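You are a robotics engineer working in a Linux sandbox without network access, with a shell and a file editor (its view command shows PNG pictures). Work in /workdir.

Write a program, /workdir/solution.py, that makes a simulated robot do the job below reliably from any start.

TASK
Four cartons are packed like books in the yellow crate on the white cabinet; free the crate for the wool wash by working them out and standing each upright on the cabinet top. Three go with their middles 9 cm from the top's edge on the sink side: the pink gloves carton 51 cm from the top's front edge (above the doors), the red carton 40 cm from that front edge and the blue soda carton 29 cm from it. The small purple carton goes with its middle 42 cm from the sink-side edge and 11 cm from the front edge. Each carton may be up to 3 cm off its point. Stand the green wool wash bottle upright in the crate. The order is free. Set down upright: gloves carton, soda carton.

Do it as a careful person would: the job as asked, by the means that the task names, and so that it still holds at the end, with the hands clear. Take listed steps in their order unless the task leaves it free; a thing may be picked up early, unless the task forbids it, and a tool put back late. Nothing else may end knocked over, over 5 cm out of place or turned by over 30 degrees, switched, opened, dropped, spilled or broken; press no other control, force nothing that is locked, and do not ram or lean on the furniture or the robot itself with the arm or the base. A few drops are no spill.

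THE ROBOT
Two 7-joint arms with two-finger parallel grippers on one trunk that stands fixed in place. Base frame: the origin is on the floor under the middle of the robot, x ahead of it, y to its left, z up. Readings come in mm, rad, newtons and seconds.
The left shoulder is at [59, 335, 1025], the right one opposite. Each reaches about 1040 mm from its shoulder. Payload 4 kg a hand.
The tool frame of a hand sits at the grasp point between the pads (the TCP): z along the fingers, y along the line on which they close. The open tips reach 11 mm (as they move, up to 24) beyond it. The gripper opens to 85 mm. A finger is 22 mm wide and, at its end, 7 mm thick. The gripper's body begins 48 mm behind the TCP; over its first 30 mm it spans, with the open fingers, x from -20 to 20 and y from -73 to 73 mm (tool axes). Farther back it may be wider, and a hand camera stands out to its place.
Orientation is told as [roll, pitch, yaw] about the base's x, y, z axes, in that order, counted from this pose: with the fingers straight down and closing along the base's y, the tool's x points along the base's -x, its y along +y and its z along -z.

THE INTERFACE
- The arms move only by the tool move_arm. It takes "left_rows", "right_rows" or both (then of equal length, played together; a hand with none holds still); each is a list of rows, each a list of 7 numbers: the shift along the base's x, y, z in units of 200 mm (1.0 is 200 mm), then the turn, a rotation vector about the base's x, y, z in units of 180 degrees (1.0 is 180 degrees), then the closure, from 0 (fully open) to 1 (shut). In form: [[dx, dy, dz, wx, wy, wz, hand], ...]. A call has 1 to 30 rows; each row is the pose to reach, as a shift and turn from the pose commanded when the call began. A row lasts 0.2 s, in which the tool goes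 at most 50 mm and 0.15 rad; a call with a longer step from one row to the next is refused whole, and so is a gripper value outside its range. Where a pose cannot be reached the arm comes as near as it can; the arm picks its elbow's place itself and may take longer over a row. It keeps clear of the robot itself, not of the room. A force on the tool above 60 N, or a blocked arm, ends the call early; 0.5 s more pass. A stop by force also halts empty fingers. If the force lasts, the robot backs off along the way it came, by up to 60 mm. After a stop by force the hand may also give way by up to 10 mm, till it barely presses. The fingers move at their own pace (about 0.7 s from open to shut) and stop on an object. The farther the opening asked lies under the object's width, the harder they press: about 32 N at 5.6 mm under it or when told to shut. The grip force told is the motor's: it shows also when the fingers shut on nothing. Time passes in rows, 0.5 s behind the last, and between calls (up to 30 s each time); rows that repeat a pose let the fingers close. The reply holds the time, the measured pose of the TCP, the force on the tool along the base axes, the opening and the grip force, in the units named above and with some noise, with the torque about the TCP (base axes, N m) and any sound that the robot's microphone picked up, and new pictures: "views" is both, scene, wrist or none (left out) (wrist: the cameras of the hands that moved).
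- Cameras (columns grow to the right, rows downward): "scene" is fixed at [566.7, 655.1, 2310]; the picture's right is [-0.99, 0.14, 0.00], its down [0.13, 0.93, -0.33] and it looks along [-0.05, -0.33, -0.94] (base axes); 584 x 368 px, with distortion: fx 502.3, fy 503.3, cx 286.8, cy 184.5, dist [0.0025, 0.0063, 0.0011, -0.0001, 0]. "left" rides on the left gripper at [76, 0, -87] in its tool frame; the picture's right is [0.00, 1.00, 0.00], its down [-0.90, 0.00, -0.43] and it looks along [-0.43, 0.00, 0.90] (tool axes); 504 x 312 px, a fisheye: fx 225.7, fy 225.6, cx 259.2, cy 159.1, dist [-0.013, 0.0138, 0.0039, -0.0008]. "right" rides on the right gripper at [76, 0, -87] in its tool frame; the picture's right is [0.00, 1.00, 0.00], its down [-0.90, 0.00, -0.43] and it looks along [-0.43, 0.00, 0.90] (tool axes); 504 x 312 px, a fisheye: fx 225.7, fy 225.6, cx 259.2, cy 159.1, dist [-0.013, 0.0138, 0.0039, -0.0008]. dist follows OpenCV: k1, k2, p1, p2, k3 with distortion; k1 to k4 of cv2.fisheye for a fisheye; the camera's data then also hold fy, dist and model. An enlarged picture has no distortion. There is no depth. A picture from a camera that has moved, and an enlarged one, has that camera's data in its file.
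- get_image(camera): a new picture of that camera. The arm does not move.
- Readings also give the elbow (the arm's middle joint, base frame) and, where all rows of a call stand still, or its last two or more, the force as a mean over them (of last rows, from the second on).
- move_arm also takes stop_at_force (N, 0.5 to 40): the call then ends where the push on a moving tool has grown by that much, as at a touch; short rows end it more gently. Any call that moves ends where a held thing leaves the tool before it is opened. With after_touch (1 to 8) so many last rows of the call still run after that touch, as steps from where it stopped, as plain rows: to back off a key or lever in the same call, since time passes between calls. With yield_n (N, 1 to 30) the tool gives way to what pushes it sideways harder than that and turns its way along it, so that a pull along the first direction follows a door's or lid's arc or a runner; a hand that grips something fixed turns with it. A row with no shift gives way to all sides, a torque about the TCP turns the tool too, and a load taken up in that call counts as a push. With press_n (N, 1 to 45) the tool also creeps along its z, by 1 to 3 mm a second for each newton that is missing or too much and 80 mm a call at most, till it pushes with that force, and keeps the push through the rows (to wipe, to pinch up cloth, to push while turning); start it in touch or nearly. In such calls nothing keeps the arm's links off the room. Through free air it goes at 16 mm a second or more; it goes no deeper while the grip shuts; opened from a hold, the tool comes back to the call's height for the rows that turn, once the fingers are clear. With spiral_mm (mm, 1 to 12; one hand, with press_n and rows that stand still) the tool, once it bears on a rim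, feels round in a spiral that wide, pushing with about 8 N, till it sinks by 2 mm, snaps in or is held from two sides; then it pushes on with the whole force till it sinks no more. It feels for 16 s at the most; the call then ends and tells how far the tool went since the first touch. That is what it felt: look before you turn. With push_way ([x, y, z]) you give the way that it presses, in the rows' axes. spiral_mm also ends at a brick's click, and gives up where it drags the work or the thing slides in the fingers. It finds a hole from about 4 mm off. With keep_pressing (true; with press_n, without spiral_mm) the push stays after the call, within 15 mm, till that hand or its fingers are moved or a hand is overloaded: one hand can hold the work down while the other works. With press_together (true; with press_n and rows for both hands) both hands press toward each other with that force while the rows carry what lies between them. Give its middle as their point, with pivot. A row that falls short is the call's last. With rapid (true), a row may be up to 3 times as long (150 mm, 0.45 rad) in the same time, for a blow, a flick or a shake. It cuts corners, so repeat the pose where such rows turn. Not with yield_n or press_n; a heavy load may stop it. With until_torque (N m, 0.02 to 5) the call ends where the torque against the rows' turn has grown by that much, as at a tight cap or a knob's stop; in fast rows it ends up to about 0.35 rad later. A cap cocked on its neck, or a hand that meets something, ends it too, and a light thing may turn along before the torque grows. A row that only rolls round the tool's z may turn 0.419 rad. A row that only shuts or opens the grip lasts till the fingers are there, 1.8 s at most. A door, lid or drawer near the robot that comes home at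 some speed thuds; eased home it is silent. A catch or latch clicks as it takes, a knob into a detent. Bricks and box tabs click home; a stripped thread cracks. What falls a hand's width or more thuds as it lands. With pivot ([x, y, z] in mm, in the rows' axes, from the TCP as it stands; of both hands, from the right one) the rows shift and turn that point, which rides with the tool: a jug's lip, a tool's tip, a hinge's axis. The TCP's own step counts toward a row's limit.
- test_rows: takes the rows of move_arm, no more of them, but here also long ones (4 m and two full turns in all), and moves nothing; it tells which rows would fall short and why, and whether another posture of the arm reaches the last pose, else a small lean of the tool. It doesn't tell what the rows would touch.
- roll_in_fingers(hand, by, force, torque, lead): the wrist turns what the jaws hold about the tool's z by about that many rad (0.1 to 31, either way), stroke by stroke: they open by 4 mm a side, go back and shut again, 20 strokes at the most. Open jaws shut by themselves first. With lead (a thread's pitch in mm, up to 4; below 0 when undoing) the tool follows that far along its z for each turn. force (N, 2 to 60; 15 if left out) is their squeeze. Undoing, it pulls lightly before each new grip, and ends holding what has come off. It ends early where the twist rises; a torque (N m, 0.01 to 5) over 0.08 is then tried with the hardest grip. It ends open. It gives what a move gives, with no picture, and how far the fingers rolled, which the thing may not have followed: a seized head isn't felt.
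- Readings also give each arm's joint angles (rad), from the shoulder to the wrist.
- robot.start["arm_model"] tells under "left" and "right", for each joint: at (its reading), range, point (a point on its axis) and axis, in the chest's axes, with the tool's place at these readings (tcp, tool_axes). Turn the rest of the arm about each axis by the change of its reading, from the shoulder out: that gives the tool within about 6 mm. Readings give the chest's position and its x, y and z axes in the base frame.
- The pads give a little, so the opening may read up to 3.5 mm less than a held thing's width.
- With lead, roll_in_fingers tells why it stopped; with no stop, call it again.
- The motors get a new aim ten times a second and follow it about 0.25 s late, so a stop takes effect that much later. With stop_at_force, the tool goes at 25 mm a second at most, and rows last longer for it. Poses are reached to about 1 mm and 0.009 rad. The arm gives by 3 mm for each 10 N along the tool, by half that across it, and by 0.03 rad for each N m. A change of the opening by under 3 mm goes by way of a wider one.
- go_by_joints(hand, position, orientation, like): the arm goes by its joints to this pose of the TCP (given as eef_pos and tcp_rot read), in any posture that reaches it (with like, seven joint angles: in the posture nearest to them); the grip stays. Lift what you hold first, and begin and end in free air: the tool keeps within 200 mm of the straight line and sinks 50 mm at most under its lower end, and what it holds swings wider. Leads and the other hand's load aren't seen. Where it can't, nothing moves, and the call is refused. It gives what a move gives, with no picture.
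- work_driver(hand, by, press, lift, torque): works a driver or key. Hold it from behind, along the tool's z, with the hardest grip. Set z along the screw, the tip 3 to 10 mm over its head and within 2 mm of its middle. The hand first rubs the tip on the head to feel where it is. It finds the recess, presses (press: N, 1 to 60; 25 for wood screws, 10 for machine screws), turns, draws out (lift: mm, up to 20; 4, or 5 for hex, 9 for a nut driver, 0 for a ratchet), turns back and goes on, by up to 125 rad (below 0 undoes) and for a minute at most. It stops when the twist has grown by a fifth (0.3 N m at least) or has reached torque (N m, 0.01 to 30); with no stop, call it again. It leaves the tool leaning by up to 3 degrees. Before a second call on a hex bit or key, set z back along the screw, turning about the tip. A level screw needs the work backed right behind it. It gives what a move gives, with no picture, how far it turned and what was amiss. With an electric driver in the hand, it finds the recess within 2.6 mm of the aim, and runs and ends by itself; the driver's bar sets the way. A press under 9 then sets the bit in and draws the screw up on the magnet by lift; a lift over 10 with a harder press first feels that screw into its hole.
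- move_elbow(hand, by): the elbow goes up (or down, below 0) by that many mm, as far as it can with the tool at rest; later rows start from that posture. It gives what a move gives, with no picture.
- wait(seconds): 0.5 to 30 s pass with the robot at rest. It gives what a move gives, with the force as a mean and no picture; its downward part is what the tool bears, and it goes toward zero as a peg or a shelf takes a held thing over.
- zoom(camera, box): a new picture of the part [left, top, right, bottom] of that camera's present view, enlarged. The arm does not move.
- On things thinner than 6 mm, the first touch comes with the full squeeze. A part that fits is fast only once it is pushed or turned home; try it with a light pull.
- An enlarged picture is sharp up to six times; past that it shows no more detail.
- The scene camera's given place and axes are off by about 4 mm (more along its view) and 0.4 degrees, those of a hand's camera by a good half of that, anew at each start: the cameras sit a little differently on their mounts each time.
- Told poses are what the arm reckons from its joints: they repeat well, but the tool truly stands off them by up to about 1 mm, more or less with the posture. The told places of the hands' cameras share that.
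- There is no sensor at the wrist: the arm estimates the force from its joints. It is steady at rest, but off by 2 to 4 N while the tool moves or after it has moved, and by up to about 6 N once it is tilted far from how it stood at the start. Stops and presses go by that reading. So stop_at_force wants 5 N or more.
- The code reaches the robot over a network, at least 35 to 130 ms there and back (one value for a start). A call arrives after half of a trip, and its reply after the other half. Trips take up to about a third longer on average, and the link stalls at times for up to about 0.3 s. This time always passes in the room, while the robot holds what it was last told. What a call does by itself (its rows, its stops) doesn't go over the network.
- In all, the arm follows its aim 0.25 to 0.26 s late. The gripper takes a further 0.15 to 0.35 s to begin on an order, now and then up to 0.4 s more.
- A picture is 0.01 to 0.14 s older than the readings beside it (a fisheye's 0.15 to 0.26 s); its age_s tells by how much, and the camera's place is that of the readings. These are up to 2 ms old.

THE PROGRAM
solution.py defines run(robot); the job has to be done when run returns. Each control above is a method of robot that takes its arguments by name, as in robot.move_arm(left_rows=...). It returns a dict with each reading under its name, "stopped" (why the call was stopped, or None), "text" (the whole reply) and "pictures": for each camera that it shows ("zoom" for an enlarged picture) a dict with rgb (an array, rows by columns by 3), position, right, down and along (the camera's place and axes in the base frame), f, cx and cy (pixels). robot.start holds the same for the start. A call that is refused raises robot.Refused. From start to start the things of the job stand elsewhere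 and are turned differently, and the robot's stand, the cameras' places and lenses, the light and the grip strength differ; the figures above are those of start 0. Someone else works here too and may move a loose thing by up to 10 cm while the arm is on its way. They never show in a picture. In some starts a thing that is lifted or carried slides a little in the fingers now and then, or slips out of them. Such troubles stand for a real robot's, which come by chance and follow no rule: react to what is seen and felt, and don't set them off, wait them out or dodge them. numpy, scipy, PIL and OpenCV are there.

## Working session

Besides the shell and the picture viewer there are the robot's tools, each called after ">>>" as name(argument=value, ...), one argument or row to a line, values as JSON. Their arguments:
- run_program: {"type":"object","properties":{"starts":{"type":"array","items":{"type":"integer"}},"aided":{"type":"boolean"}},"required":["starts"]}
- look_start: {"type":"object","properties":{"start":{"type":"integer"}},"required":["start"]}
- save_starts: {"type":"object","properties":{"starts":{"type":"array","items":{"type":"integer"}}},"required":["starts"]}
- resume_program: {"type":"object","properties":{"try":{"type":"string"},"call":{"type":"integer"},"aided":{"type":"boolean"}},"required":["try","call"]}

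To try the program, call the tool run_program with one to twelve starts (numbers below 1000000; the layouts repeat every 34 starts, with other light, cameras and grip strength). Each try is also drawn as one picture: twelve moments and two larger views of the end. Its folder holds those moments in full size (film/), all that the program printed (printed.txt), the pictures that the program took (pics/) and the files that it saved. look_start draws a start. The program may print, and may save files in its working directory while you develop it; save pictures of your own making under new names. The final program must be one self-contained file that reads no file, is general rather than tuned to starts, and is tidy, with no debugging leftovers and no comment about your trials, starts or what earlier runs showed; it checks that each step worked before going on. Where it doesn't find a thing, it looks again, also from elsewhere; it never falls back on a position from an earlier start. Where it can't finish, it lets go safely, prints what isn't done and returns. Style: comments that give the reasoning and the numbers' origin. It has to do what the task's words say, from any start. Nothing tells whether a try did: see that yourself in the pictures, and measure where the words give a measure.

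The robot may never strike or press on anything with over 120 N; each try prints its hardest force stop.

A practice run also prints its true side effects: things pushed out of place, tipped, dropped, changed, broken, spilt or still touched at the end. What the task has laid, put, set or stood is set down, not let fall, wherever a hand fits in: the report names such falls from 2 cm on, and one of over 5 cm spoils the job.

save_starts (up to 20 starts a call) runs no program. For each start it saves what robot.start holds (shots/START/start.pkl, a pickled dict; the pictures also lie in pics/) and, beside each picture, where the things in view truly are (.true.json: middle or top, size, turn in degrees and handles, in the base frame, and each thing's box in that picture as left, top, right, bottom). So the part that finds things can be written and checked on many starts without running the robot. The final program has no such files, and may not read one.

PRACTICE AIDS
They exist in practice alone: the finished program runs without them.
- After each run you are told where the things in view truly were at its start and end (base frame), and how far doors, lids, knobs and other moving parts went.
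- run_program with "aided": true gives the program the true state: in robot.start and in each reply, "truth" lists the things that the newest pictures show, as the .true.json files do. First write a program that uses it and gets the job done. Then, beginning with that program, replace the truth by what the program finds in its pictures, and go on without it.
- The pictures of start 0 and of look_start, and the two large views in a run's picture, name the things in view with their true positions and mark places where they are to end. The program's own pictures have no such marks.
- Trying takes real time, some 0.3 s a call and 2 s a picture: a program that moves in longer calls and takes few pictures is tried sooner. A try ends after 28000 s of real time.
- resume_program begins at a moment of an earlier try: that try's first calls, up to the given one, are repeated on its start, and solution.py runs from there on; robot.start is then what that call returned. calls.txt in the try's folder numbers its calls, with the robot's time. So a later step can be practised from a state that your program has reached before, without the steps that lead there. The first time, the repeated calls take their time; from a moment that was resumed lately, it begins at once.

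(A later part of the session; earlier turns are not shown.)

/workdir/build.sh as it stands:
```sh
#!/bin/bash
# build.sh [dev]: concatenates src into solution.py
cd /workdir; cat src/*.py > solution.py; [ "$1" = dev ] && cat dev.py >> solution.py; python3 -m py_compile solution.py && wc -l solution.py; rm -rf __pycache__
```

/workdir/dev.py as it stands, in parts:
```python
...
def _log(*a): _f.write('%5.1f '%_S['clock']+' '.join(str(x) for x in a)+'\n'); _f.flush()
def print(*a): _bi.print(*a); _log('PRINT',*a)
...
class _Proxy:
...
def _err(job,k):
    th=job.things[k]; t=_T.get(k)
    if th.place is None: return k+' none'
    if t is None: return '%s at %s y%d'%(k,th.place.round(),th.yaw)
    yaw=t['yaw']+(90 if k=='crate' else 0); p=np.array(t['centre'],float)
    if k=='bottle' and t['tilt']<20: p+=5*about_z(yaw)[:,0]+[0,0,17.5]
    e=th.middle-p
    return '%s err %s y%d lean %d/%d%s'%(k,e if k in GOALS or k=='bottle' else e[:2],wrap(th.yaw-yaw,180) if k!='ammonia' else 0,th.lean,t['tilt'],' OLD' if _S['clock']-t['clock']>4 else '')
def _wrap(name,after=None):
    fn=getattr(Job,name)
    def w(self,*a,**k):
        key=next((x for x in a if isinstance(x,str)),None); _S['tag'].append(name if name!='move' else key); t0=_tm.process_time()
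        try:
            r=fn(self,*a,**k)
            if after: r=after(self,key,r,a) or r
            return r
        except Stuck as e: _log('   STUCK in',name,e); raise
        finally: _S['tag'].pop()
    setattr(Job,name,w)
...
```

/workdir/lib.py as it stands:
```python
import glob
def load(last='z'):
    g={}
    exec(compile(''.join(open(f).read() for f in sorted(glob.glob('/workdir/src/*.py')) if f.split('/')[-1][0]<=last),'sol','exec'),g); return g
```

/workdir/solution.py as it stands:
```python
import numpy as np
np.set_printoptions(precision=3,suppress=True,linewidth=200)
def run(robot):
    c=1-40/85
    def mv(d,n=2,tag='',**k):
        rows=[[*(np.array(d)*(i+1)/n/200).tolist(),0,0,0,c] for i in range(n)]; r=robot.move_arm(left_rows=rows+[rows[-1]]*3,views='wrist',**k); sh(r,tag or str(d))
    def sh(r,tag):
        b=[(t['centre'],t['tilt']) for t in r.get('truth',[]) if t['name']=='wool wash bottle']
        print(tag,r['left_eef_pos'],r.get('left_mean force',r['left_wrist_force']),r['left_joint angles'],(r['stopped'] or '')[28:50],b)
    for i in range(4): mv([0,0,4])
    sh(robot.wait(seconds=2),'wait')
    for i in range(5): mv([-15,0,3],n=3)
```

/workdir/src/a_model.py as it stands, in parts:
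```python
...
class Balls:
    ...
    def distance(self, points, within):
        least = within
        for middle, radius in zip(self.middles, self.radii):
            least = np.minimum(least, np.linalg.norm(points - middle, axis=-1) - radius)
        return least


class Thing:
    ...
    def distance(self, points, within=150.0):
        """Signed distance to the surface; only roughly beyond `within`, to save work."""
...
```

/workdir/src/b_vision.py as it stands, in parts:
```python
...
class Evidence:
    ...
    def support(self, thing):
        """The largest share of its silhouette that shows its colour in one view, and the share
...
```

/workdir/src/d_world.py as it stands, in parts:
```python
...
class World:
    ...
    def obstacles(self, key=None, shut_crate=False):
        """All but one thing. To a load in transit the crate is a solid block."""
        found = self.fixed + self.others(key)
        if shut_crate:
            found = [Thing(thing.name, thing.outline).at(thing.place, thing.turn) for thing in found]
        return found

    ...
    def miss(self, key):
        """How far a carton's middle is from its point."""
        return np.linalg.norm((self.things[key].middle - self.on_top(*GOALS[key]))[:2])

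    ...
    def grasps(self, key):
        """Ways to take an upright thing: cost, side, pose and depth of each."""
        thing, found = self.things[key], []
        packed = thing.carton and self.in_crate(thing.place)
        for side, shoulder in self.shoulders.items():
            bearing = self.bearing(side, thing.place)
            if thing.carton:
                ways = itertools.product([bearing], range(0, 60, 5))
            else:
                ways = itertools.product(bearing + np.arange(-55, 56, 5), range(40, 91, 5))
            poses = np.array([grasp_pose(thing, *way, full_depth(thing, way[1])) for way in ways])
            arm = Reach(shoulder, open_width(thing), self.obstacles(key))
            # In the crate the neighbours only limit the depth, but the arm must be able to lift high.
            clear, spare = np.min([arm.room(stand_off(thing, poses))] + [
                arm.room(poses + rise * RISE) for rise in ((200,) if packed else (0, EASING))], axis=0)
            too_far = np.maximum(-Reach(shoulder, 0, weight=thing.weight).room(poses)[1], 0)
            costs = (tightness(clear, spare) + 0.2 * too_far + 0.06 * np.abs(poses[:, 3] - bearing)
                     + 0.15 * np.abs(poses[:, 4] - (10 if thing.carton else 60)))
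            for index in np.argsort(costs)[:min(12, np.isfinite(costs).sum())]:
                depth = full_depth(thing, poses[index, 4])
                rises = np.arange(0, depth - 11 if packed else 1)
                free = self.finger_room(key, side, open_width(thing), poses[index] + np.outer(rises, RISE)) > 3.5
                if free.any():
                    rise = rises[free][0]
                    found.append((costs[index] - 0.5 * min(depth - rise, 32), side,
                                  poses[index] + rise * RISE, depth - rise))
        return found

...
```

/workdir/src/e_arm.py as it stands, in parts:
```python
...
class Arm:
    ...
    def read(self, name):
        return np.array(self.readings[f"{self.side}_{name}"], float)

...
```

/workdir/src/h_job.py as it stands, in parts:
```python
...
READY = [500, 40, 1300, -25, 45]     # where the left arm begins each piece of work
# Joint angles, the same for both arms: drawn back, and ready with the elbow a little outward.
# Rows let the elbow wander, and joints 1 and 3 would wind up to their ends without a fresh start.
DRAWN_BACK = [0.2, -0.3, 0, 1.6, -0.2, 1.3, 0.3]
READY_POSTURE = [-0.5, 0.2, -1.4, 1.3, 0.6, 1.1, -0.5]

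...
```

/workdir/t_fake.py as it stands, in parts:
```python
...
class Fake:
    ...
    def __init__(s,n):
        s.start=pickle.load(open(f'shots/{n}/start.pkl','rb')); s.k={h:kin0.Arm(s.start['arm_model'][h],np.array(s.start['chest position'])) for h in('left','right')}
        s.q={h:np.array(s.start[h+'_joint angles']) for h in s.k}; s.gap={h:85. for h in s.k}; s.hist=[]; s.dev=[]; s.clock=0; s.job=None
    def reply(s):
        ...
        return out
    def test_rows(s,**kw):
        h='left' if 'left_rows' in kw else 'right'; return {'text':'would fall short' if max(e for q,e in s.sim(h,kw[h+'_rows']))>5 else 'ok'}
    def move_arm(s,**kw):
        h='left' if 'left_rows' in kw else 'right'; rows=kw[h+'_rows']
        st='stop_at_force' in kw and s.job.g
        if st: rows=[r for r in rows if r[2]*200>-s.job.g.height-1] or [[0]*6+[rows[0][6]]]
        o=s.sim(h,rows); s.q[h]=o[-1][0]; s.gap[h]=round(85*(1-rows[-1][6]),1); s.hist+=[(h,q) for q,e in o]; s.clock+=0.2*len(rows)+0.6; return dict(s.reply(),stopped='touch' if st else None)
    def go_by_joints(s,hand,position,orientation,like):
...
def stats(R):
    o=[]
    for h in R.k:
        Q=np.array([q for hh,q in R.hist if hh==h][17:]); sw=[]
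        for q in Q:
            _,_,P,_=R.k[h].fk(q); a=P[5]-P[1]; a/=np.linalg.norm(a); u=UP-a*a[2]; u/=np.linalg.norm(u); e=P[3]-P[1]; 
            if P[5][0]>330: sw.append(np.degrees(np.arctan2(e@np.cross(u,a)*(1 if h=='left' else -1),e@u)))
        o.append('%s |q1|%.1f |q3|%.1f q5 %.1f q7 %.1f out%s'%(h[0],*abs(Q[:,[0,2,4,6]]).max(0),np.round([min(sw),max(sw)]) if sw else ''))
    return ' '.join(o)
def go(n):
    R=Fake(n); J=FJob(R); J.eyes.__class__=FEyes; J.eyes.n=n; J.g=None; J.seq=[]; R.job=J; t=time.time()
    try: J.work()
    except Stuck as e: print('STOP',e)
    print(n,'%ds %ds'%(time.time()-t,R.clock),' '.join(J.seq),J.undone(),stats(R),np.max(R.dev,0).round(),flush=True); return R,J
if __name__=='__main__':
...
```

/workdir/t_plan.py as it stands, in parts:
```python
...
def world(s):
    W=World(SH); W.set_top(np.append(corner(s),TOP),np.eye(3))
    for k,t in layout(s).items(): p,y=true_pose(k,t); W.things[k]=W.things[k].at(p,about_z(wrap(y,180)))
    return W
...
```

```bash
cd /workdir && python3 - <<'EOF'
p='src/h_job.py'; s=open(p).read()
s=s.replace("READY_POSTURE = [-0.5, 0.2, -1.4, 1.3, 0.6, 1.1, -0.5]","READY_POSTURE = [0.85, 0.05, 0, 1.3, 0.2, 1.05, -0.3]")
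s=s.replace("drawn back, and ready with the elbow a little outward.","drawn back, and ready; each with the elbow up.")
open(p,'w').write(s)
p='t_fake.py'; s=open(p).read()
s=s.replace("s.hist+=[(h,q) for q,e in o];","s.hist+=[(h,q) for q,e in o]; s.check(h,[q for q,e in o]);")
s=s.replace("    def test_rows(","""    def check(s,h,Q):
        P=np.array([s.k[h].fk(q)[2] for q in Q]); pts=np.vstack([np.linspace(P[:,1],P[:,3],6).reshape(-1,3),np.linspace(P[:,3],P[:,5],8).reshape(-1,3)])
        for o in s.job.world.obstacles(): s.near=min(s.near,(int(o.distance(pts).min()-48),o.name[:7],h[0],s.job.seq[-1] if s.job.seq else ''))
    def test_rows(""")
s=s.replace("s.hist=[];","s.hist=[]; s.near=(999,);").replace("np.max(R.dev,0).round(),","R.near,")
s=s.replace("'%s |q1|%.1f |q3|%.1f q5 %.1f q7 %.1f out%s'%(h[0],*abs(Q[:,[0,2,4,6]]).max(0),","'%s q%.1f %s'%(h[0],abs(Q[:,[0,2,4,6]]).max(),")
open(p,'w').write(s)
EOF
export OMP_NUM_THREADS=1 OPENBLAS_NUM_THREADS=1
(timeout 570 python3 t_fake.py "range(0,17)" > /tmp/a.txt 2>&1 &  timeout 570 python3 t_fake.py "range(17,34)" > /tmp/b.txt 2>&1; wait); uniq /tmp/a.txt; uniq /tmp/b.txt
```

```text
0 21s 190s pinR bluRR redR purL botR [] l q1.0 [-1.  7.] r q1.5 [-4. 30.] (87, 'wall bo', 'r', 'pinR')
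1 22s 188s pinR bluRR redR purL botR [] l q1.0 [-1.  0.] r q1.6 [-2. 14.] (102, 'shelf', 'r', 'redR')
2 21s 190s pinR bluRR redR purL botR [] l q1.0 [-1.  2.] r q1.6 [-6. 37.] (102, 'ammonia', 'r', 'botR')
3 20s 185s pinR bluRR redR purR botR [] l q0.8 [-4. -4.] r q3.1 [-12.  36.] (83, 'wall bo', 'r', 'redR')
4 20s 185s pinR bluRR redR purR botR [] l q0.5 [6. 6.] r q3.1 [-39.  29.] (90, 'wall bo', 'r', 'pinR')
5 20s 187s pinR bluRR redR purL botR [] l q1.0 [-3.  0.] r q1.6 [-2. 22.] (103, 'tap', 'r', 'redR')
6 28s 209s botR pinR bluRR redR purR botR [] l q0.5 [-1. -1.] r q1.5 [-10.  34.] (102, 'ammonia', 'r', 'botR')
7 21s 190s pinR bluRR redR purR botL [] l q0.7 [-14.   5.] r q1.7 [-2. 40.] (52, 'ammonia', 'l', 'botL')
8 20s 183s pinR bluRR redR purR botR [] l q0.7 [-7. -7.] r q1.5 [-8. 18.] (102, 'ammonia', 'r', 'purR')
9 18s 183s pinR bluRR redR purR botR [] l q0.4 [2. 2.] r q1.5 [-2. 10.] (102, 'ammonia', 'r', 'purR')
10 17s 191s pinRR bluRR redRR purR botL [] l q1.3 [-30.  -0.] r q2.0 [-4. 76.] (67, 'ammonia', 'l', 'botL')
11 18s 188s pinR bluRR redR purR botR [] l q0.9 [-7. -7.] r q3.1 [-87.  43.] (79, 'ammonia', 'r', 'botR')
12 18s 184s pinR bluRR redR purR botR [] l q0.7 [-6. -6.] r q1.6 [-10.   9.] (102, 'ammonia', 'r', 'pinR')
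13 17s 182s pinR bluRR redR purR botR [] l q0.9 [-5. -5.] r q1.5 [-2. 14.] (104, 'wall bo', 'r', 'pinR')
14 22s 195s pinR bluLL redR purL botL [] l q1.0 [-10.   5.] r q1.6 [-1. 20.] (73, 'wall bo', 'l', 'botL')
15 21s 188s pinR bluRR redR purR botR [] l q0.7 [-6. -6.] r q2.9 [-6. 38.] (82, 'ammonia', 'r', 'botR')
sol:961: UserWarning: Gimbal lock detected. Setting third angle to zero since it is not possible to uniquely determine all angles.
16 21s 189s pinR bluRR redR purR botR [] l q0.9 [-5. -5.] r q2.8 [-2. 33.] (29, 'blue so', 'r', 'bot')
17 22s 184s pinR bluRR redR purR botR [] l q0.5 [-0. -0.] r q1.5 [-10.  25.] (92, 'wall bo', 'r', 'redR')
18 21s 183s pinR bluRR redR purR botR [] l q0.5 [-1. -1.] r q1.6 [-10.  22.] (102, 'tap', 'r', 'redR')
19 22s 187s pinR bluRR redR purL botL [] l q0.9 [-11.   1.] r q1.6 [ 2. 34.] (70, 'ammonia', 'l', 'botL')
20 20s 184s pinR bluRR redR purR botR [] l q0.9 [-5. -5.] r q1.8 [-17.  17.] (102, 'ammonia', 'r', 'purR')
21 21s 190s pinR bluRR redR purR botL [] l q2.9 [-11.   6.] r q1.5 [-4. 24.] (33, 'ammonia', 'l', 'botL')
22 21s 193s pinR bluLL redR purR botL [] l q2.9 [-15.  26.] r q1.7 [-2. 26.] (56, 'ammonia', 'l', 'botL')
23 21s 187s pinR bluRR redR purR botR [] l q0.9 [-5. -5.] r q2.4 [-14.  19.] (52, 'ammonia', 'r', 'botR')
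24 20s 185s pinR bluRR redR purR botR [] l q0.9 [-5. -5.] r q1.5 [-8. 14.] (95, 'shelf', 'r', 'redR')
25 20s 185s pinR bluRR redR purR botR [] l q0.6 [-4. -4.] r q1.9 [-2. 16.] (104, 'wall bo', 'r', 'pinR')
26 18s 185s pinR bluRR redR purR botR [] l q0.4 [2. 2.] r q1.6 [-3. 42.] (103, 'tap', 'r', 'redR')
27 18s 184s pinR bluRR redR purR botR [] l q0.5 [-1. -1.] r q1.9 [-12.  19.] (54, 'wall bo', 'r', 'redR')
28 17s 185s pinR bluRR redR purL botL [] l q1.0 [-2.  1.] r q1.6 [-6.  9.] (102, 'ammonia', 'l', 'botL')
29 17s 185s pinR bluRR redR purR botR [] l q0.5 [0. 0.] r q1.5 [-3. 28.] (99, 'wall bo', 'r', 'redR')
30 19s 186s pinR bluRR redR purL botL [] l q1.0 [-4.  4.] r q1.5 [-1. 29.] (61, 'ammonia', 'l', 'botL')
31 23s 188s pinR bluRR redR purR botR [] l q0.7 [-2. -2.] r q2.5 [-15.  25.] (89, 'wall bo', 'r', 'redR')
32 22s 194s pinL bluLL redL purL botL [] l q1.3 [-22.   4.] r q1.1 [-21. -21.] (42, 'wall bo', 'l', 'botL')
33 21s 187s pinR bluRR redR purR botR [] l q0.7 [-12. -12.] r q1.3 [-8. 11.] (73, 'wall bo', 'r', 'redR')
```

```bash
cd /workdir && sed -i 's/range(40, 91, 5))/range(40, 86, 5))/' src/d_world.py && python3 - <<'EOF'
s=open('dev.py').read()
a=s.index('def _wrap(')
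s=s[:a]+'''def _wrap(cls,name,after=None):
    fn=getattr(cls,name)
    def w(self,*a,**k):
        key=getattr(self,'key',None) or next((x for x in a if isinstance(x,str)),None); _S['tag'].append(name if name!='move' else key)
        try:
            r=fn(self,*a,**k)
            if after: after(self,key,r,a)
            return r
        except Stuck as e: _log('   STUCK in',name,e); raise
        finally: _S['tag'].pop()
    setattr(cls,name,w)
_conv=convincing
def convincing(e,t): _S['sup']='sup %.2f den %.2f'%e.support(t); return _conv(e,t)
for _n in('move','approach','park','make_ready','grasp','loosen','let_go','look_into_crate','stand_back','find_again'): _wrap(Job,_n)
for _n in('lift','set_down','put_anywhere'): _wrap(Grip,_n)
_wrap(Eyes,'notice_moves')
_wrap(Eyes,'search',lambda j,k,r,a:_log('   search','/'.join(_S['tag'][-3:-1]),r,_err(j,k),_S['sup']))
_wrap(Eyes,'locate',lambda j,k,r,a:_log('   locate',_err(j,k),_S['sup'],'miss %d'%j.world.miss(k) if k in GOALS else ''))
_wrap(Eyes,'find_room',lambda j,k,r,a:_log('   top',j.world.top.place,'%.2f'%j.world.top.yaw))
_wrap(Job,'choose',lambda j,k,r,a:_log('   plan',r[0].side,'%.0f'%r[0].cost,r[0].grasp,'d%d'%r[0].depth,r[0].release))
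_wrap(Grip,'slide',lambda g,k,r,a:_log('   slide %.1f'%r,_err(g.world,k)))
_run=run
def run(robot):
    try: _run(_Proxy(robot))
    except Exception: _log(_tb.format_exc()); _bi.print(_tb.format_exc()[-600:])
    _pk.dump(_L,open('log.pkl','wb'))
'''
open('dev.py','w').write(s)
EOF
./build.sh dev
```

```text
1554 solution.py
```

>>> run_program(
  starts=[7,11,16,32,21,10],
  aided=true,
)

```text
start 7: the program ran to its end; ended at 216 s after 144 calls; force stops 0; side effects: none; picture: runs/011_start7/film.png
truly, at the start (base frame, mm): gloves box middle [457.0, -41.0, 964.0], turned 0.0 degrees; white cabinet top top [670.0, 200.0, 870.0], turned -90.0 degrees; colour catcher box middle [457.0, 3.0, 949.0], turned 0.0 degrees; washing soda box middle [457.0, 55.0, 959.0], turned 0.0 degrees; moth sachet box middle [457.0, -85.0, 944.0], turned 0.0 degrees; wool wash bottle middle [946.0, 109.0, 993.0], turned -141.0 degrees; ammonia bottle cap middle [649.0, 105.0, 1179.0], turned -49.0 degrees; ammonia bottle middle [649.0, 105.0, 1028.0], turned -49.0 degrees; can crate middle [457.0, -30.0, 915.0], turned -90.0 degrees; bleach jug middle [725.0, 203.0, 1053.0], turned -35.0 degrees; bleach jug cap middle [724.0, 204.0, 1227.0], turned -35.0 degrees
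truly, at the end (base frame, mm): gloves box middle [879.0, -109.0, 960.0], turned 15.0 degrees; colour catcher box middle [457.0, 5.0, 949.0], turned 0.0 degrees; washing soda box middle [659.0, -106.0, 955.0], turned 61.0 degrees; moth sachet box middle [480.0, 224.0, 940.0], turned 53.0 degrees; wool wash bottle middle [946.0, 109.0, 993.0], turned -141.0 degrees; can crate top [457.0, -28.0, 874.0], turned -90.0 degrees
truly, parts that move: hot tap turns from 0 (shut) to 120 (open) degrees: 0 at the start, 0 to 0 on the way, 0 at the end; gas cock turns from 90 (shut) to 0 (open) degrees: -0 at the start, -0 to -0 on the way, -0 at the end; washer wall switch turns from -7 (shut) to 7 (open) degrees: 7 at the start, 7 to 7 on the way, 7 at the end; cold tap turns from 0 (shut) to 120 (open) degrees: 0 at the start, 0 to 0 on the way, 0 at the end
Trouble: no clear way to move the pink gloves carton.
Trouble: no clear way to move the pink gloves carton.
Trouble: no clear way to move the pink gloves carton.
Trouble: no clear way to move the pink gloves carton.
Trouble: no clear way to move the pink gloves carton.
Trouble: no clear way to move the red carton.
Trouble: no clear way to move the red carton.
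Trouble: no clear way to move the red carton.
Trouble: no clear way to move the red carton.
Trouble: no clear way to move the red carton.
Trouble: no clear way to move the red carton.
Trouble: no clear way to move the wool wash bottle.
Trouble: no clear way to move the wool wash bottle.
Trouble: no clear way to move the wool wash bottle.
Trouble: no clear way to move the wool wash bottle.
Trouble: no clear way to move the wool wash bottle.
Trouble: no clear way to move the wool wash bottle.
Not done: red carton, wool wash bottle.

start 11: the program ran to its end; ended at 237 s after 154 calls; force stops 0; side effects: none; picture: runs/011_start11/film.png
truly, at the start (base frame, mm): gloves box middle [490.0, -84.0, 964.0], turned 0.0 degrees; white cabinet top top [670.0, 100.0, 870.0], turned -90.0 degrees; colour catcher box middle [490.0, -40.0, 949.0], turned 0.0 degrees; washing soda box middle [512.0, 23.0, 959.0], turned 0.0 degrees; moth sachet box middle [490.0, -128.0, 944.0], turned 0.0 degrees; wool wash bottle middle [947.0, 62.0, 993.0], turned -88.0 degrees; ammonia bottle cap middle [682.0, 62.0, 1179.0], turned -49.0 degrees; can crate middle [490.0, -73.0, 915.0], turned -90.0 degrees; ammonia bottle middle [682.0, 62.0, 1028.0], turned -49.0 degrees; bleach jug cap middle [757.0, 161.0, 1227.0], turned -35.0 degrees; bleach jug middle [758.0, 160.0, 1053.0], turned -35.0 degrees
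truly, at the end (base frame, mm): gloves box middle [874.0, -207.0, 960.0], turned 9.0 degrees; white cabinet top top [670.0, 100.0, 870.0], turned -90.0 degrees; colour catcher box middle [767.0, -213.0, 945.0], turned 71.0 degrees; washing soda box middle [655.0, -207.0, 955.0], turned 62.0 degrees; moth sachet box middle [477.0, 125.0, 940.0], turned 28.0 degrees; wool wash bottle middle [512.0, -68.0, 997.0], turned -109.0 degrees; can crate top [490.0, -65.0, 874.0], turned -90.0 degrees
truly, parts that move: hot tap turns from 0 (shut) to 120 (open) degrees: 0 at the start, 0 to 0 on the way, 0 at the end; gas cock turns from 90 (shut) to 0 (open) degrees: -0 at the start, -0 to -0 on the way, -0 at the end; washer wall switch turns from -7 (shut) to 7 (open) degrees: 7 at the start, 7 to 7 on the way, 7 at the end; cold tap turns from 0 (shut) to 120 (open) degrees: 0 at the start, 0 to 0 on the way, 0 at the end
Done: the cartons stand at their points and the wool wash in the crate.

start 16: the program ran to its end; ended at 249 s after 162 calls; force stops 0; side effects: none; picture: runs/011_start16/film.png
truly, at the start (base frame, mm): gloves box middle [452.0, -91.0, 964.0], turned 0.0 degrees; white cabinet top top [670.0, 150.0, 870.0], turned -90.0 degrees; colour catcher box middle [452.0, -47.0, 949.0], turned 0.0 degrees; washing soda box middle [452.0, 5.0, 959.0], turned 0.0 degrees; moth sachet box middle [452.0, -135.0, 944.0], turned 0.0 degrees; wool wash bottle middle [910.0, 95.0, 993.0], turned 126.0 degrees; can crate middle [452.0, -80.0, 915.0], turned -90.0 degrees; ammonia bottle cap middle [644.0, 55.0, 1179.0], turned -49.0 degrees; ammonia bottle middle [644.0, 55.0, 1028.0], turned -49.0 degrees; bleach jug cap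 middle [719.0, 154.0, 1227.0], turned -35.0 degrees; bleach jug middle [720.0, 153.0, 1053.0], turned -35.0 degrees
truly, at the end (base frame, mm): gloves box middle [883.0, -157.0, 960.0], turned 12.0 degrees; colour catcher box middle [781.0, -157.0, 945.0], turned 64.0 degrees; washing soda box middle [663.0, -159.0, 955.0], turned 66.0 degrees; moth sachet box middle [481.0, 172.0, 940.0], turned 50.0 degrees; wool wash bottle middle [466.0, -74.0, 997.0], turned 148.0 degrees; can crate top [452.0, -80.0, 874.0], turned -90.0 degrees; wool wash bottle cap middle [462.0, -72.0, 1132.0], turned 148.0 degrees
truly, parts that move: hot tap turns from 0 (shut) to 120 (open) degrees: 0 at the start, 0 to 0 on the way, 0 at the end; gas cock turns from 90 (shut) to 0 (open) degrees: -0 at the start, -0 to -0 on the way, -0 at the end; washer wall switch turns from -7 (shut) to 7 (open) degrees: 7 at the start, 7 to 7 on the way, 7 at the end; cold tap turns from 0 (shut) to 120 (open) degrees: 0 at the start, 0 to 0 on the way, 0 at the end
Trouble: no clear way to move the red carton.
Trouble: no clear way to move the red carton.
Trouble: no clear way to move the red carton.
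Trouble: no clear way to move the red carton.
Trouble: no clear way to move the red carton.
Not done: red carton.

start 32: the program ran to its end; ended at 266 s after 180 calls; force stops 0; side effects: none; picture: runs/011_start32/film.png
truly, at the start (base frame, mm): gloves box middle [440.0, 233.0, 964.0], turned 0.0 degrees; white cabinet top top [620.0, 450.0, 870.0], turned -90.0 degrees; colour catcher box middle [440.0, 277.0, 949.0], turned 0.0 degrees; washing soda box middle [440.0, 329.0, 959.0], turned 0.0 degrees; moth sachet box middle [440.0, 189.0, 944.0], turned 0.0 degrees; wool wash bottle middle [883.0, 462.0, 993.0], turned -73.0 degrees; ammonia bottle cap middle [632.0, 379.0, 1179.0], turned -49.0 degrees; ammonia bottle middle [632.0, 379.0, 1028.0], turned -49.0 degrees; can crate middle [440.0, 244.0, 915.0], turned -90.0 degrees; bleach jug cap middle [707.0, 478.0, 1227.0], turned -35.0 degrees; bleach jug middle [708.0, 477.0, 1053.0], turned -35.0 degrees
truly, at the end (base frame, mm): gloves box middle [829.0, 146.0, 960.0], turned -14.0 degrees; white cabinet top top [620.0, 450.0, 870.0], turned -90.0 degrees; colour catcher box middle [731.0, 157.0, 945.0], turned -66.0 degrees; washing soda box middle [617.0, 149.0, 955.0], turned -69.0 degrees; moth sachet box middle [429.0, 473.0, 940.0], turned 21.0 degrees; wool wash bottle middle [446.0, 247.0, 997.0], turned -115.0 degrees; ammonia bottle cap middle [632.0, 379.0, 1179.0], turned -49.0 degrees; wool wash bottle cap middle [444.0, 242.0, 1132.0], turned -115.0 degrees; bleach jug cap middle [707.0, 478.0, 1227.0], turned -35.0 degrees
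truly, parts that move: gas cock turns from 90 (shut) to 0 (open) degrees: -0 at the start, -0 to -0 on the way, -0 at the end; hot tap turns from 0 (shut) to 120 (open) degrees: 0 at the start, 0 to 0 on the way, 0 at the end; washer wall switch turns from -7 (shut) to 7 (open) degrees: 7 at the start, 7 to 7 on the way, 7 at the end; cold tap turns from 0 (shut) to 120 (open) degrees: 0 at the start, 0 to 0 on the way, 0 at the end
Trouble: the red carton has slid in the fingers.
Done: the cartons stand at their points and the wool wash in the crate.

start 21: the program ran to its end; ended at 254 s after 154 calls; force stops 0; side effects: none; picture: runs/011_start21/film.png
truly, at the start (base frame, mm): gloves box middle [440.0, -91.0, 964.0], turned 0.0 degrees; white cabinet top top [620.0, 100.0, 870.0], turned -90.0 degrees; colour catcher box middle [440.0, -47.0, 949.0], turned 0.0 degrees; washing soda box middle [440.0, 5.0, 959.0], turned 0.0 degrees; moth sachet box middle [440.0, -135.0, 944.0], turned 0.0 degrees; wool wash bottle middle [896.0, -13.0, 993.0], turned 69.0 degrees; ammonia bottle cap middle [632.0, 55.0, 1179.0], turned -49.0 degrees; ammonia bottle middle [632.0, 55.0, 1028.0], turned -49.0 degrees; can crate middle [440.0, -80.0, 915.0], turned -90.0 degrees; bleach jug cap middle [707.0, 154.0, 1227.0], turned -35.0 degrees; bleach jug middle [708.0, 153.0, 1053.0], turned -35.0 degrees
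truly, at the end (base frame, mm): gloves box middle [825.0, -209.0, 960.0], turned 9.0 degrees; white cabinet top top [620.0, 100.0, 870.0], turned -90.0 degrees; colour catcher box middle [718.0, -214.0, 945.0], turned 71.0 degrees; washing soda box middle [608.0, -209.0, 955.0], turned 63.0 degrees; moth sachet box middle [428.0, 121.0, 940.0], turned 31.0 degrees; wool wash bottle middle [439.0, -85.0, 997.0], turned 39.0 degrees; can crate top [440.0, -80.0, 874.0], turned -90.0 degrees; bleach jug cap middle [707.0, 154.0, 1227.0], turned -35.0 degrees; ammonia bottle cap middle [632.0, 55.0, 1179.0], turned -49.0 degrees
truly, parts that move: hot tap turns from 0 (shut) to 120 (open) degrees: 0 at the start, 0 to 0 on the way, 0 at the end; gas cock turns from 90 (shut) to 0 (open) degrees: -0 at the start, -0 to -0 on the way, -0 at the end; washer wall switch turns from -7 (shut) to 7 (open) degrees: 7 at the start, 7 to 7 on the way, 7 at the end; cold tap turns from 0 (shut) to 120 (open) degrees: 0 at the start, 0 to 0 on the way, 0 at the end
Done: the cartons stand at their points and the wool wash in the crate.

start 10: the program ran to its end; ended at 307 s after 201 calls; force stops 0; side effects: none; picture: runs/011_start10/film.png
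truly, at the start (base frame, mm): gloves box middle [540.0, 3.0, 964.0], turned 0.0 degrees; white cabinet top top [720.0, 200.0, 870.0], turned -90.0 degrees; colour catcher box middle [540.0, 47.0, 949.0], turned 0.0 degrees; washing soda box middle [573.0, 108.0, 959.0], turned 0.0 degrees; moth sachet box middle [540.0, -41.0, 944.0], turned 0.0 degrees; wool wash bottle middle [949.0, 93.0, 993.0], turned 4.0 degrees; can crate middle [540.0, 14.0, 915.0], turned -90.0 degrees; ammonia bottle cap middle [732.0, 149.0, 1179.0], turned -49.0 degrees; ammonia bottle middle [732.0, 149.0, 1028.0], turned -49.0 degrees; bleach jug middle [808.0, 247.0, 1053.0], turned -35.0 degrees; bleach jug cap middle [807.0, 248.0, 1227.0], turned -35.0 degrees
truly, at the end (base frame, mm): gloves box middle [929.0, -111.0, 960.0], turned 14.0 degrees; white cabinet top top [720.0, 200.0, 870.0], turned -90.0 degrees; colour catcher box middle [826.0, -110.0, 945.0], turned 67.0 degrees; washing soda box middle [710.0, -112.0, 955.0], turned 70.0 degrees; moth sachet box middle [531.0, 221.0, 940.0], turned -14.0 degrees; wool wash bottle middle [540.0, 22.0, 997.0], turned 10.0 degrees; can crate top [540.0, 14.0, 874.0], turned -90.0 degrees
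truly, parts that move: gas cock turns from 90 (shut) to 0 (open) degrees: -0 at the start, -0 to -0 on the way, -0 at the end; hot tap turns from 0 (shut) to 120 (open) degrees: 0 at the start, 0 to 0 on the way, 0 at the end; washer wall switch turns from -7 (shut) to 7 (open) degrees: 7 at the start, 7 to 7 on the way, 7 at the end; cold tap turns from 0 (shut) to 120 (open) degrees: 0 at the start, 0 to 0 on the way, 0 at the end
Trouble: the wool wash bottle has slid in the fingers.
Trouble: the wool wash bottle has slid in the fingers.
Done: the cartons stand at their points and the wool wash in the crate.
```

```bash
cd /workdir; grep -v "make_ready\|look_into" runs/011_start7/log.txt | cut -c1-230 | head -60
```

```text
  1.8 #1  l 6 [ 425  174 1220] 180/0 F [ 0 -1 -3] g 85.1 0.0 q [-0.   0.3 -0.7  1.   0.2  1.9  2.6]  
  5.3 #2  l 12 [ 425  174 1220] 0/0 F [ 1  0 -1] g 85.1 0.1 q [ 0.8  0.2  0.5  1.  -0.1  1.9 -0.3]  
  7.2 #3  r 6 [ 434 -151 1220] 180/0 F [ 0 -2 -2] g 85.1 0.0 q [ 0.1  0.3 -0.6  1.   0.2  1.9  2.6]  
 10.8 #4  r 12 [ 434 -151 1220] 0/0 F [ 1 -1 -1] g 85.1 0.1 q [ 0.8  0.3  0.6  1.  -0.2  1.9 -0.3]  
 14.0 #5  l 0 [ 400  330 1260] -20/35 F [ 1 -1 -2] g 85.1 0.1 q [-0.  -0.3  0.2  1.6 -0.3  1.3  0.6]  
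 16.7 #6  r 0 [ 401 -240 1260] 15/35 F [ 2 -1  0] g 85.1 0.0 q [ 0.  -0.3 -0.1  1.6 -0.1  1.2  0.1]  
 19.3 #9  l 0 [ 430  330 1340] -25/68 F [-1 -1 -3] g 85.1 0.2 q [ 0.4 -0.5  0.5  1.8 -0.5  0.8  0.8]  
 22.4 #10  r 0 [ 430 -240 1300] 25/68 F [3 0 0] g 85.1 0.1 q [ 0.1 -0.5  0.1  2.  -0.8  0.7  0.9]  
 22.4    search find_room True ammonia err [-0.6 -0.1] y0 lean 0/0 OLD sup 0.61 den 0.09
 22.4    search find_room True jug err [-1.  3.] y9 lean 0/0 sup 0.75 den 0.08
 22.4    search find_room True crate err [-2.8  3.1] y0 lean 0/0 sup 0.85 den 0.16
 22.4    search find_room True bottle err [ 1.5 -0.3  0. ] y-2 lean 0/0 sup 0.83 den 0.08
 22.4    top [ 368.2 -196.9  870. ] 0.00
 40.9    plan right 17 [ 449.9  -39.2 1050.3   -0.5   45. ] d27 [ 872.5 -108.5 1046.3   15.6   45. ]
 44.6 #21 pink/approach r 6 [ 394  -38 1182] 0/45 F [3 0 1] g 60.5 0.0 q [ 0.8  0.  -0.4  1.7  0.8  1.2 -1.4]  
 44.6    search approach/notice_moves True bottle err [ 33.7 -31.6   0. ] y-50 lean 0/0 sup 0.24 den 0.05
 44.6    locate pink err [-4.9  2.   0. ] y0 lean 0/0 sup 0.99 den 0.00 miss 431
 48.8    plan right 17 [ 446.2  -39.  1050.3    0.3   45. ] d27 [ 872.5 -108.5 1046.3   15.6   45. ]
 52.5 #28 pink/approach r 6 [ 389  -40 1182] 0/45 F [ 3 -1  1] g 60.5 0.1 q [ 0.8  0.  -0.4  1.7  0.8  1.2 -1.4]  
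 52.5    locate pink err [-4.1  2.2  0. ] y0 lean 0/0 sup 0.99 den 0.00 miss 430
 54.8 #32 pink/approach r 6 [ 448  -39 1105] 0/45 F [3 0 1] g 60.5 0.0 q [ 0.7  0.1 -0.3  1.8  0.9  1.  -1.5]  
 54.8    locate pink err [-1.2  1.3  0. ] y0 lean 0/0 sup 0.94 den 0.00 miss 427
 58.1 #34 pink/grasp r 12 [ 449  -40 1050] 0/45 F [2 1 2] g 60.5 0.0 q [ 0.8  0.2 -0.3  2.   1.   0.9 -1.7]  
 60.1 #35 pink/grasp r 1 [ 449  -40 1050] 0/45 F [2 1 2] g 39.1 18.2 q [ 0.8  0.2 -0.3  2.   1.   0.9 -1.7]  
 63.5 #37 pink/lift r 5 [ 450  -40 1090] 0/45 F [ 3 -1 -2] g 39.1 18.0 q [ 0.7  0.1 -0.3  1.9  0.9  0.9 -1.6]  
 63.5    slide 1.7 pink err [ 2.5  0.1 -1.5] y0 lean 2/1
 70.4 #39 pink r 30 [ 792 -109 1095] 7/45 F [ 3 -1 -2] g 39.1 18.4 q [ 0.3  0.6 -0.2  1.1  0.5  0.7 -0.5]  
 72.2 #40 pink r 6 [ 872 -109 1077] 16/45 F [ 2 -1  0] g 39.1 18.0 q [ 0.1  0.9 -0.3  0.8  0.4  0.8 -0.2]  
 72.2    slide 2.5 pink err [-1.  -0.1  1.2] y0 lean 1/0
 75.7 #44 pink/set_down r 11 [ 872 -109 1046] 15/45 F [2 0 0] g 39.1 18.0 q [ 0.1  0.9 -0.3  0.9  0.4  0.7 -0.2] 1 (right hand): the force on the tool changed by as mu 
 76.9 #45 pink/let_go r 1 [ 872 -109 1046] 15/45 F [ 2 -2  1] g 54.5 0.0 q [ 0.1  0.9 -0.3  0.9  0.4  0.7 -0.2]  
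 78.7 #46 pink/let_go r 6 [ 871 -109 1102] 16/45 F [ 3  1 -1] g 54.5 0.0 q [ 0.1  0.8 -0.3  0.7  0.3  0.8 -0.1]  
 80.6 #48 pink/let_go r 5 [ 817 -124 1177] 15/45 F [ 2 -1 -1] g 54.5 0.0 q [ 0.1  0.7 -0.4  0.8  0.3  0.9 -0.1]  
 80.6    locate pink err [-0.2  1.5  0. ] y0 lean 0/0 sup 0.96 den 0.00 miss 0
 87.6    plan right 20 [ 454.    53.8 1050.1    0.3   20. ] d17 [ 657.1 -108.9 1046.1   60.9   20. ]
 90.9 #53 blue/approach r 7 [ 427   54 1201] 0/20 F [ 3 -1  1] g 75.7 0.1 q [ 0.9  0.4 -0.2  0.9  0.4  1.6 -1. ]  
 90.9    locate blue err [-0.7  2.7  0. ] y0 lean 0/0 sup 0.98 den 0.00 miss 260
 93.4 #57 blue/approach r 6 [ 454   57 1104] 0/20 F [2 0 0] g 75.7 0.0 q [ 0.8  0.4 -0.2  1.2  0.4  1.3 -1. ]  
 93.4    locate blue err [-1.7  1.9  0. ] y0 lean 0/0 sup 0.95 den 0.00 miss 260
 96.7 #59 blue/grasp r 12 [ 453   58 1050] 0/20 F [3 0 2] g 75.7 0.1 q [ 0.8  0.4 -0.1  1.3  0.4  1.2 -1.1]  
 98.5 #60 blue/grasp r 1 [ 452   57 1051] 0/20 F [ 3 -2  4] g 55.2 38.7 q [ 0.8  0.4 -0.1  1.4  0.4  1.2 -1.1]  
100.6 #62 blue/loosen r 6 [ 453   70 1057] 0/20 F [ 2 -3 -8] g 55.2 38.4 q [ 0.9  0.5 -0.1  1.3  0.4  1.2 -1.1]  
102.1 #63 blue/loosen/set_down r 5 [ 453   70 1051] 0/20 F [ 0 -2 -5] g 55.2 38.2 q [ 0.9  0.5 -0.1  1.3  0.4  1.2 -1.1]  (right hand): the force on the tool changed by as muc 
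103.3 #64 blue/loosen r 1 [ 453   70 1052] 0/20 F [ 2 -2  0] g 60.7 0.3 q [ 0.9  0.5 -0.1  1.3  0.4  1.2 -1.1]  
105.2 #65 blue/grasp r 6 [ 454   70 1026] 0/20 F [3 0 1] g 60.7 0.0 q [ 0.9  0.5 -0.1  1.4  0.4  1.1 -1.1]  
106.4 #66 blue/grasp r 1 [ 453   69 1027] 0/20 F [1 0 2] g 55.2 31.7 q [ 0.9  0.5 -0.1  1.4  0.4  1.1 -1.1]  
110.2 #68 blue/lift r 5 [ 454   70 1066] 0/20 F [ 1  0 -8] g 55.2 38.3 q [ 0.9  0.4 -0.1  1.3  0.4  1.2 -1.1]  
110.2    slide 0.1 blue err [-3.5 -0.1 -0.3] y0 lean 1/0
117.2 #70 blue r 30 [ 662  -92 1084] 51/21 F [ 3  0 -9] g 55.2 38.8 q [ 0.1  0.6 -0.4  0.9  0.1  1.3  0.5]  
118.4 #71 blue r 3 [ 657 -109 1053] 61/20 F [ 2  1 -9] g 55.2 38.4 q [ 0.   0.7 -0.4  1.   0.   1.2  0.7]  
118.4    slide 0.7 blue err [-0.7 -1.5  0.2] y0 lean 0/0
118.4    search blue/notice_moves True pink err [-6.8 46.5  0. ] y-55 lean 0/0 sup 0.40 den 0.00
120.8 #75 blue r 4 [ 657 -109 1054] 61/20 F [ 2 -1 -8] g 55.2 38.4 q [ 0.   0.7 -0.4  1.   0.   1.3  0.7]  
120.8    slide 0.9 blue err [-0.1 -0.9 -0.5] y0 lean 0/0
124.3 #79 blue/set_down r 12 [ 657 -110 1023] 61/20 F [ 3 -1 -7] g 55.2 39.1 q [ 0.   0.7 -0.4  1.1  0.   1.2  0.7] 2 (right hand): the force on the tool changed by as mu 
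125.6 #80 blue/let_go r 1 [ 657 -110 1024] 61/20 F [ 2  0 -1] g 69.7 0.0 q [ 0.   0.7 -0.4  1.1  0.   1.2  0.7]  
127.4 #81 blue/let_go r 6 [ 656 -109 1078] 61/20 F [ 3  0 -2] g 69.7 0.1 q [ 0.   0.7 -0.4  0.9  0.   1.3  0.7]  
129.3 #83 blue/let_go r 6 [ 645 -134 1173] 61/20 F [ 2  0 -2] g 69.7 0.1 q [ 0.   0.6 -0.4  0.6  0.   1.6  0.7]  
129.3    locate blue err [-1.3 -0.   0. ] y0 lean 0/0 sup 0.95 den 0.00 miss 1
129.3    STUCK in choose no clear way to move the pink gloves carton
```

```bash
cd /workdir && grep -h "search.*notice\|TEST" runs/011_start{16,11,32,21,10}/log.txt | cut -c1-200; grep -h " top " runs/011*/log.txt; for s in 11 16 21 10 32; do echo == $s; grep "bottle/lift\|slide.*bottle\|bottle/put" runs/011_start$s/log.txt | cut -c1-200; done
```

```text
161.9    search approach/notice_moves True red err [-10.3  40.9   0. ] y67 lean 0/0 sup 0.82 den 0.07
248.9    search stand_back/notice_moves True red err [20.9 -6.5  0. ] y-20 lean 0/0 sup 0.70 den 0.23
 42.9    search approach/notice_moves False bottle err [4.  3.2 0. ] y24 lean 0/0 sup 0.82 den 0.36
121.7    search approach/notice_moves True bottle err [ 9.9 -3.7  0. ] y47 lean 0/0 sup 0.78 den 0.30
141.1    search red/notice_moves True pink err [ 2.6 -5.   0. ] y-12 lean 0/0 sup 0.81 den 0.13
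160.0    search approach/notice_moves True red err [  8.4 -12.8   0. ] y89 lean 0/0 sup 0.50 den 0.31
193.3    search approach/notice_moves True red err [  5.4 -10.2   0. ] y88 lean 0/0 sup 0.42 den 0.22
213.9    search bottle/notice_moves True red err [ 0.6 -4.8  0. ] y88 lean 0/0 sup 0.50 den 0.30
236.9    search stand_back/notice_moves True red err [16.2 16.1  0. ] y27 lean 0/0 sup 0.59 den 0.22
 61.4    search pink/notice_moves False ammonia err [4.8 2.1] y0 lean 0/0 sup 0.10 den 0.24
175.1    search red/notice_moves True pink err [8.3 0.1 0. ] y18 lean 0/0 sup 0.73 den 0.07
190.8    search approach/notice_moves True red err [33.3  7.7  0. ] y-22 lean 0/0 sup 0.45 den 0.17
205.7    search purple/notice_moves True red err [33.5  7.9  0. ] y-23 lean 0/0 sup 0.45 den 0.20
226.3    search approach/notice_moves True purple err [ 0.9 16.3  0. ] y89 lean 0/0 sup 0.43 den 0.15
226.3    search approach/notice_moves True red err [33.1  7.8  0. ] y-23 lean 0/0 sup 0.46 den 0.17
248.7    search bottle/notice_moves True red err [31.6  0.4  0. ] y-79 lean 0/0 sup 0.49 den 0.22
266.2    search stand_back/notice_moves True red err [12.1  8.4  0. ] y4 lean 0/0 sup 0.70 den 0.24
147.0    search red/notice_moves True pink err [ 1.7 -1.   0. ] y-18 lean 0/0 sup 0.78 den 0.09
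165.3    search approach/notice_moves True red err [-6.8 33.5  0. ] y47 lean 0/0 sup 0.60 den 0.24
182.0    search purple/notice_moves True red err [-2.8 -0.8  0. ] y0 lean 0/0 sup 0.61 den 0.30
253.2    search stand_back/notice_moves True red err [ 1.5 -2.8  0. ] y0 lean 0/0 sup 0.60 den 0.30
243.8    search approach/notice_moves True red err [12.3 -0.2  0. ] y3 lean 0/0 sup 0.35 den 0.26
273.8    search approach/notice_moves True red err [6.7 1.8 0. ] y3 lean 0/0 sup 0.34 den 0.31
290.2    search bottle/notice_moves True red err [12.3 37.7  0. ] y42 lean 0/0 sup 0.52 den 0.34
306.6    search stand_back/notice_moves True red err [5.6 2.1 0. ] y-82 lean 0/0 sup 0.56 den 0.19
 21.8    top [ 419.7 -198.6  870. ] 0.00
 23.1    top [ 366.2 -294.1  870. ] -0.25
 22.5    top [ 373.8 -248.7  870. ] 0.25
 23.3    top [ 317.1 -298.   870. ] -0.25
 22.0    top [321.5  55.  870. ] 0.00
 22.4    top [ 368.2 -196.9  870. ] 0.00
== 11
207.6 #135 bottle/lift r 17 [ 837  -17 1144] 24/75 F [ -5   2 -12] g 48.6 28.2 q [ 0.2  0.7 -0.2  1.4 -0.2 -0.2  0.3]  
207.6    slide 2.5 bottle err [-3.1 -2.   0.1] y-6 lean 0/4
213.9    slide 11.7 bottle err [-15.9   0.9   4.4] y-6 lean 0/4
219.7    slide 10.1 bottle err [-15.5   1.8   4.3] y-7 lean 0/4
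== 16
217.7 #144 bottle/lift r 16 [ 821    4 1141] 52/85 F [ 3 -4 -5] g 48.0 32.3 q [-0.4  1.2 -1.4  1.2 -0.   0.1  1.2]  
217.7    slide 0.6 bottle err [-8.9 -7.2 -0.3] y-22 lean 0/1
226.2    slide 3.5 bottle err [ 3.3 20.6 -1.2] y-21 lean 13/1
== 21
220.8 #136 bottle/lift l 10 [ 858   16 1148] -17/60 F [  0  -1 -10] g 48.8 24.3 q [ 0.5  0.7  0.1  1.   0.1  0.4 -0.2]  
220.8    slide 4.1 bottle err [11.4 -1.9 -1.2] y-15 lean 5/0
228.2    slide 7.9 bottle err [ 5.2 -3.3 -6.7] y-15 lean 1/1
== 10
220.0 #143 bottle/lift l 15 [ 848   47 1146] 10/70 F [ 0 -2 -9] g 48.7 36.4 q [ 0.8  0.8  0.4  1.   0.9  0.6 -1.4]  
220.0    slide 12.8 bottle err [1.2 1.7 8.3] y7 lean 9/0
223.2 #145 bottle/put_anywhere/set_down l 12 [ 848   47 1116] 10/70 F [ 0  0 -5] g 48.7 36.1 q [ 0.8  0.8  0.5  1.1  1.   0.5 -1.5] 2 (left hand): the force on the tool changed by as muc 
257.1 #164 bottle/lift r 11 [ 810   28 1146] 25/70 F [ -2   1 -11] g 48.5 36.2 q [ 0.4  0.6 -0.   1.3  0.1 -0.  -0.1]  
257.1    slide 27.6 bottle err [ 1.6  2.3 10.4] y17 lean 12/0
260.3 #166 bottle/put_anywhere/set_down r 12 [ 810   28 1116] 25/70 F [-2 -1 -6] g 48.5 36.1 q [ 0.4  0.7  0.   1.4  0.1 -0.1 -0.1] 2 (right hand): the force on the tool changed by as mu 
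285.0 #184 bottle/lift r 4 [ 812   27 1149] 31/60 F [ 1 -2 -9] g 48.0 28.9 q [ 0.4  0.7 -0.   1.1 -0.3  0.4  0.4]  
285.0    slide 2.4 bottle err [ 0.5  0.  -0.7] y14 lean 1/1
290.2    slide 3.6 bottle err [-0.2  0.6 -2.7] y14 lean 1/1
== 32
239.0 #162 bottle/lift l 10 [ 868  418 1151] 29/45 F [  1  -2 -11] g 48.0 25.3 q [ 0.1  0.8  0.2  0.6  0.2  1.1 -0.5]  
239.0    slide 0.9 bottle err [ 0.8  3.  -0.7] y-6 lean 0/1
248.7    slide 2.8 bottle err [ 1.5 -2.2 -0.1] y-6 lean 0/0
```

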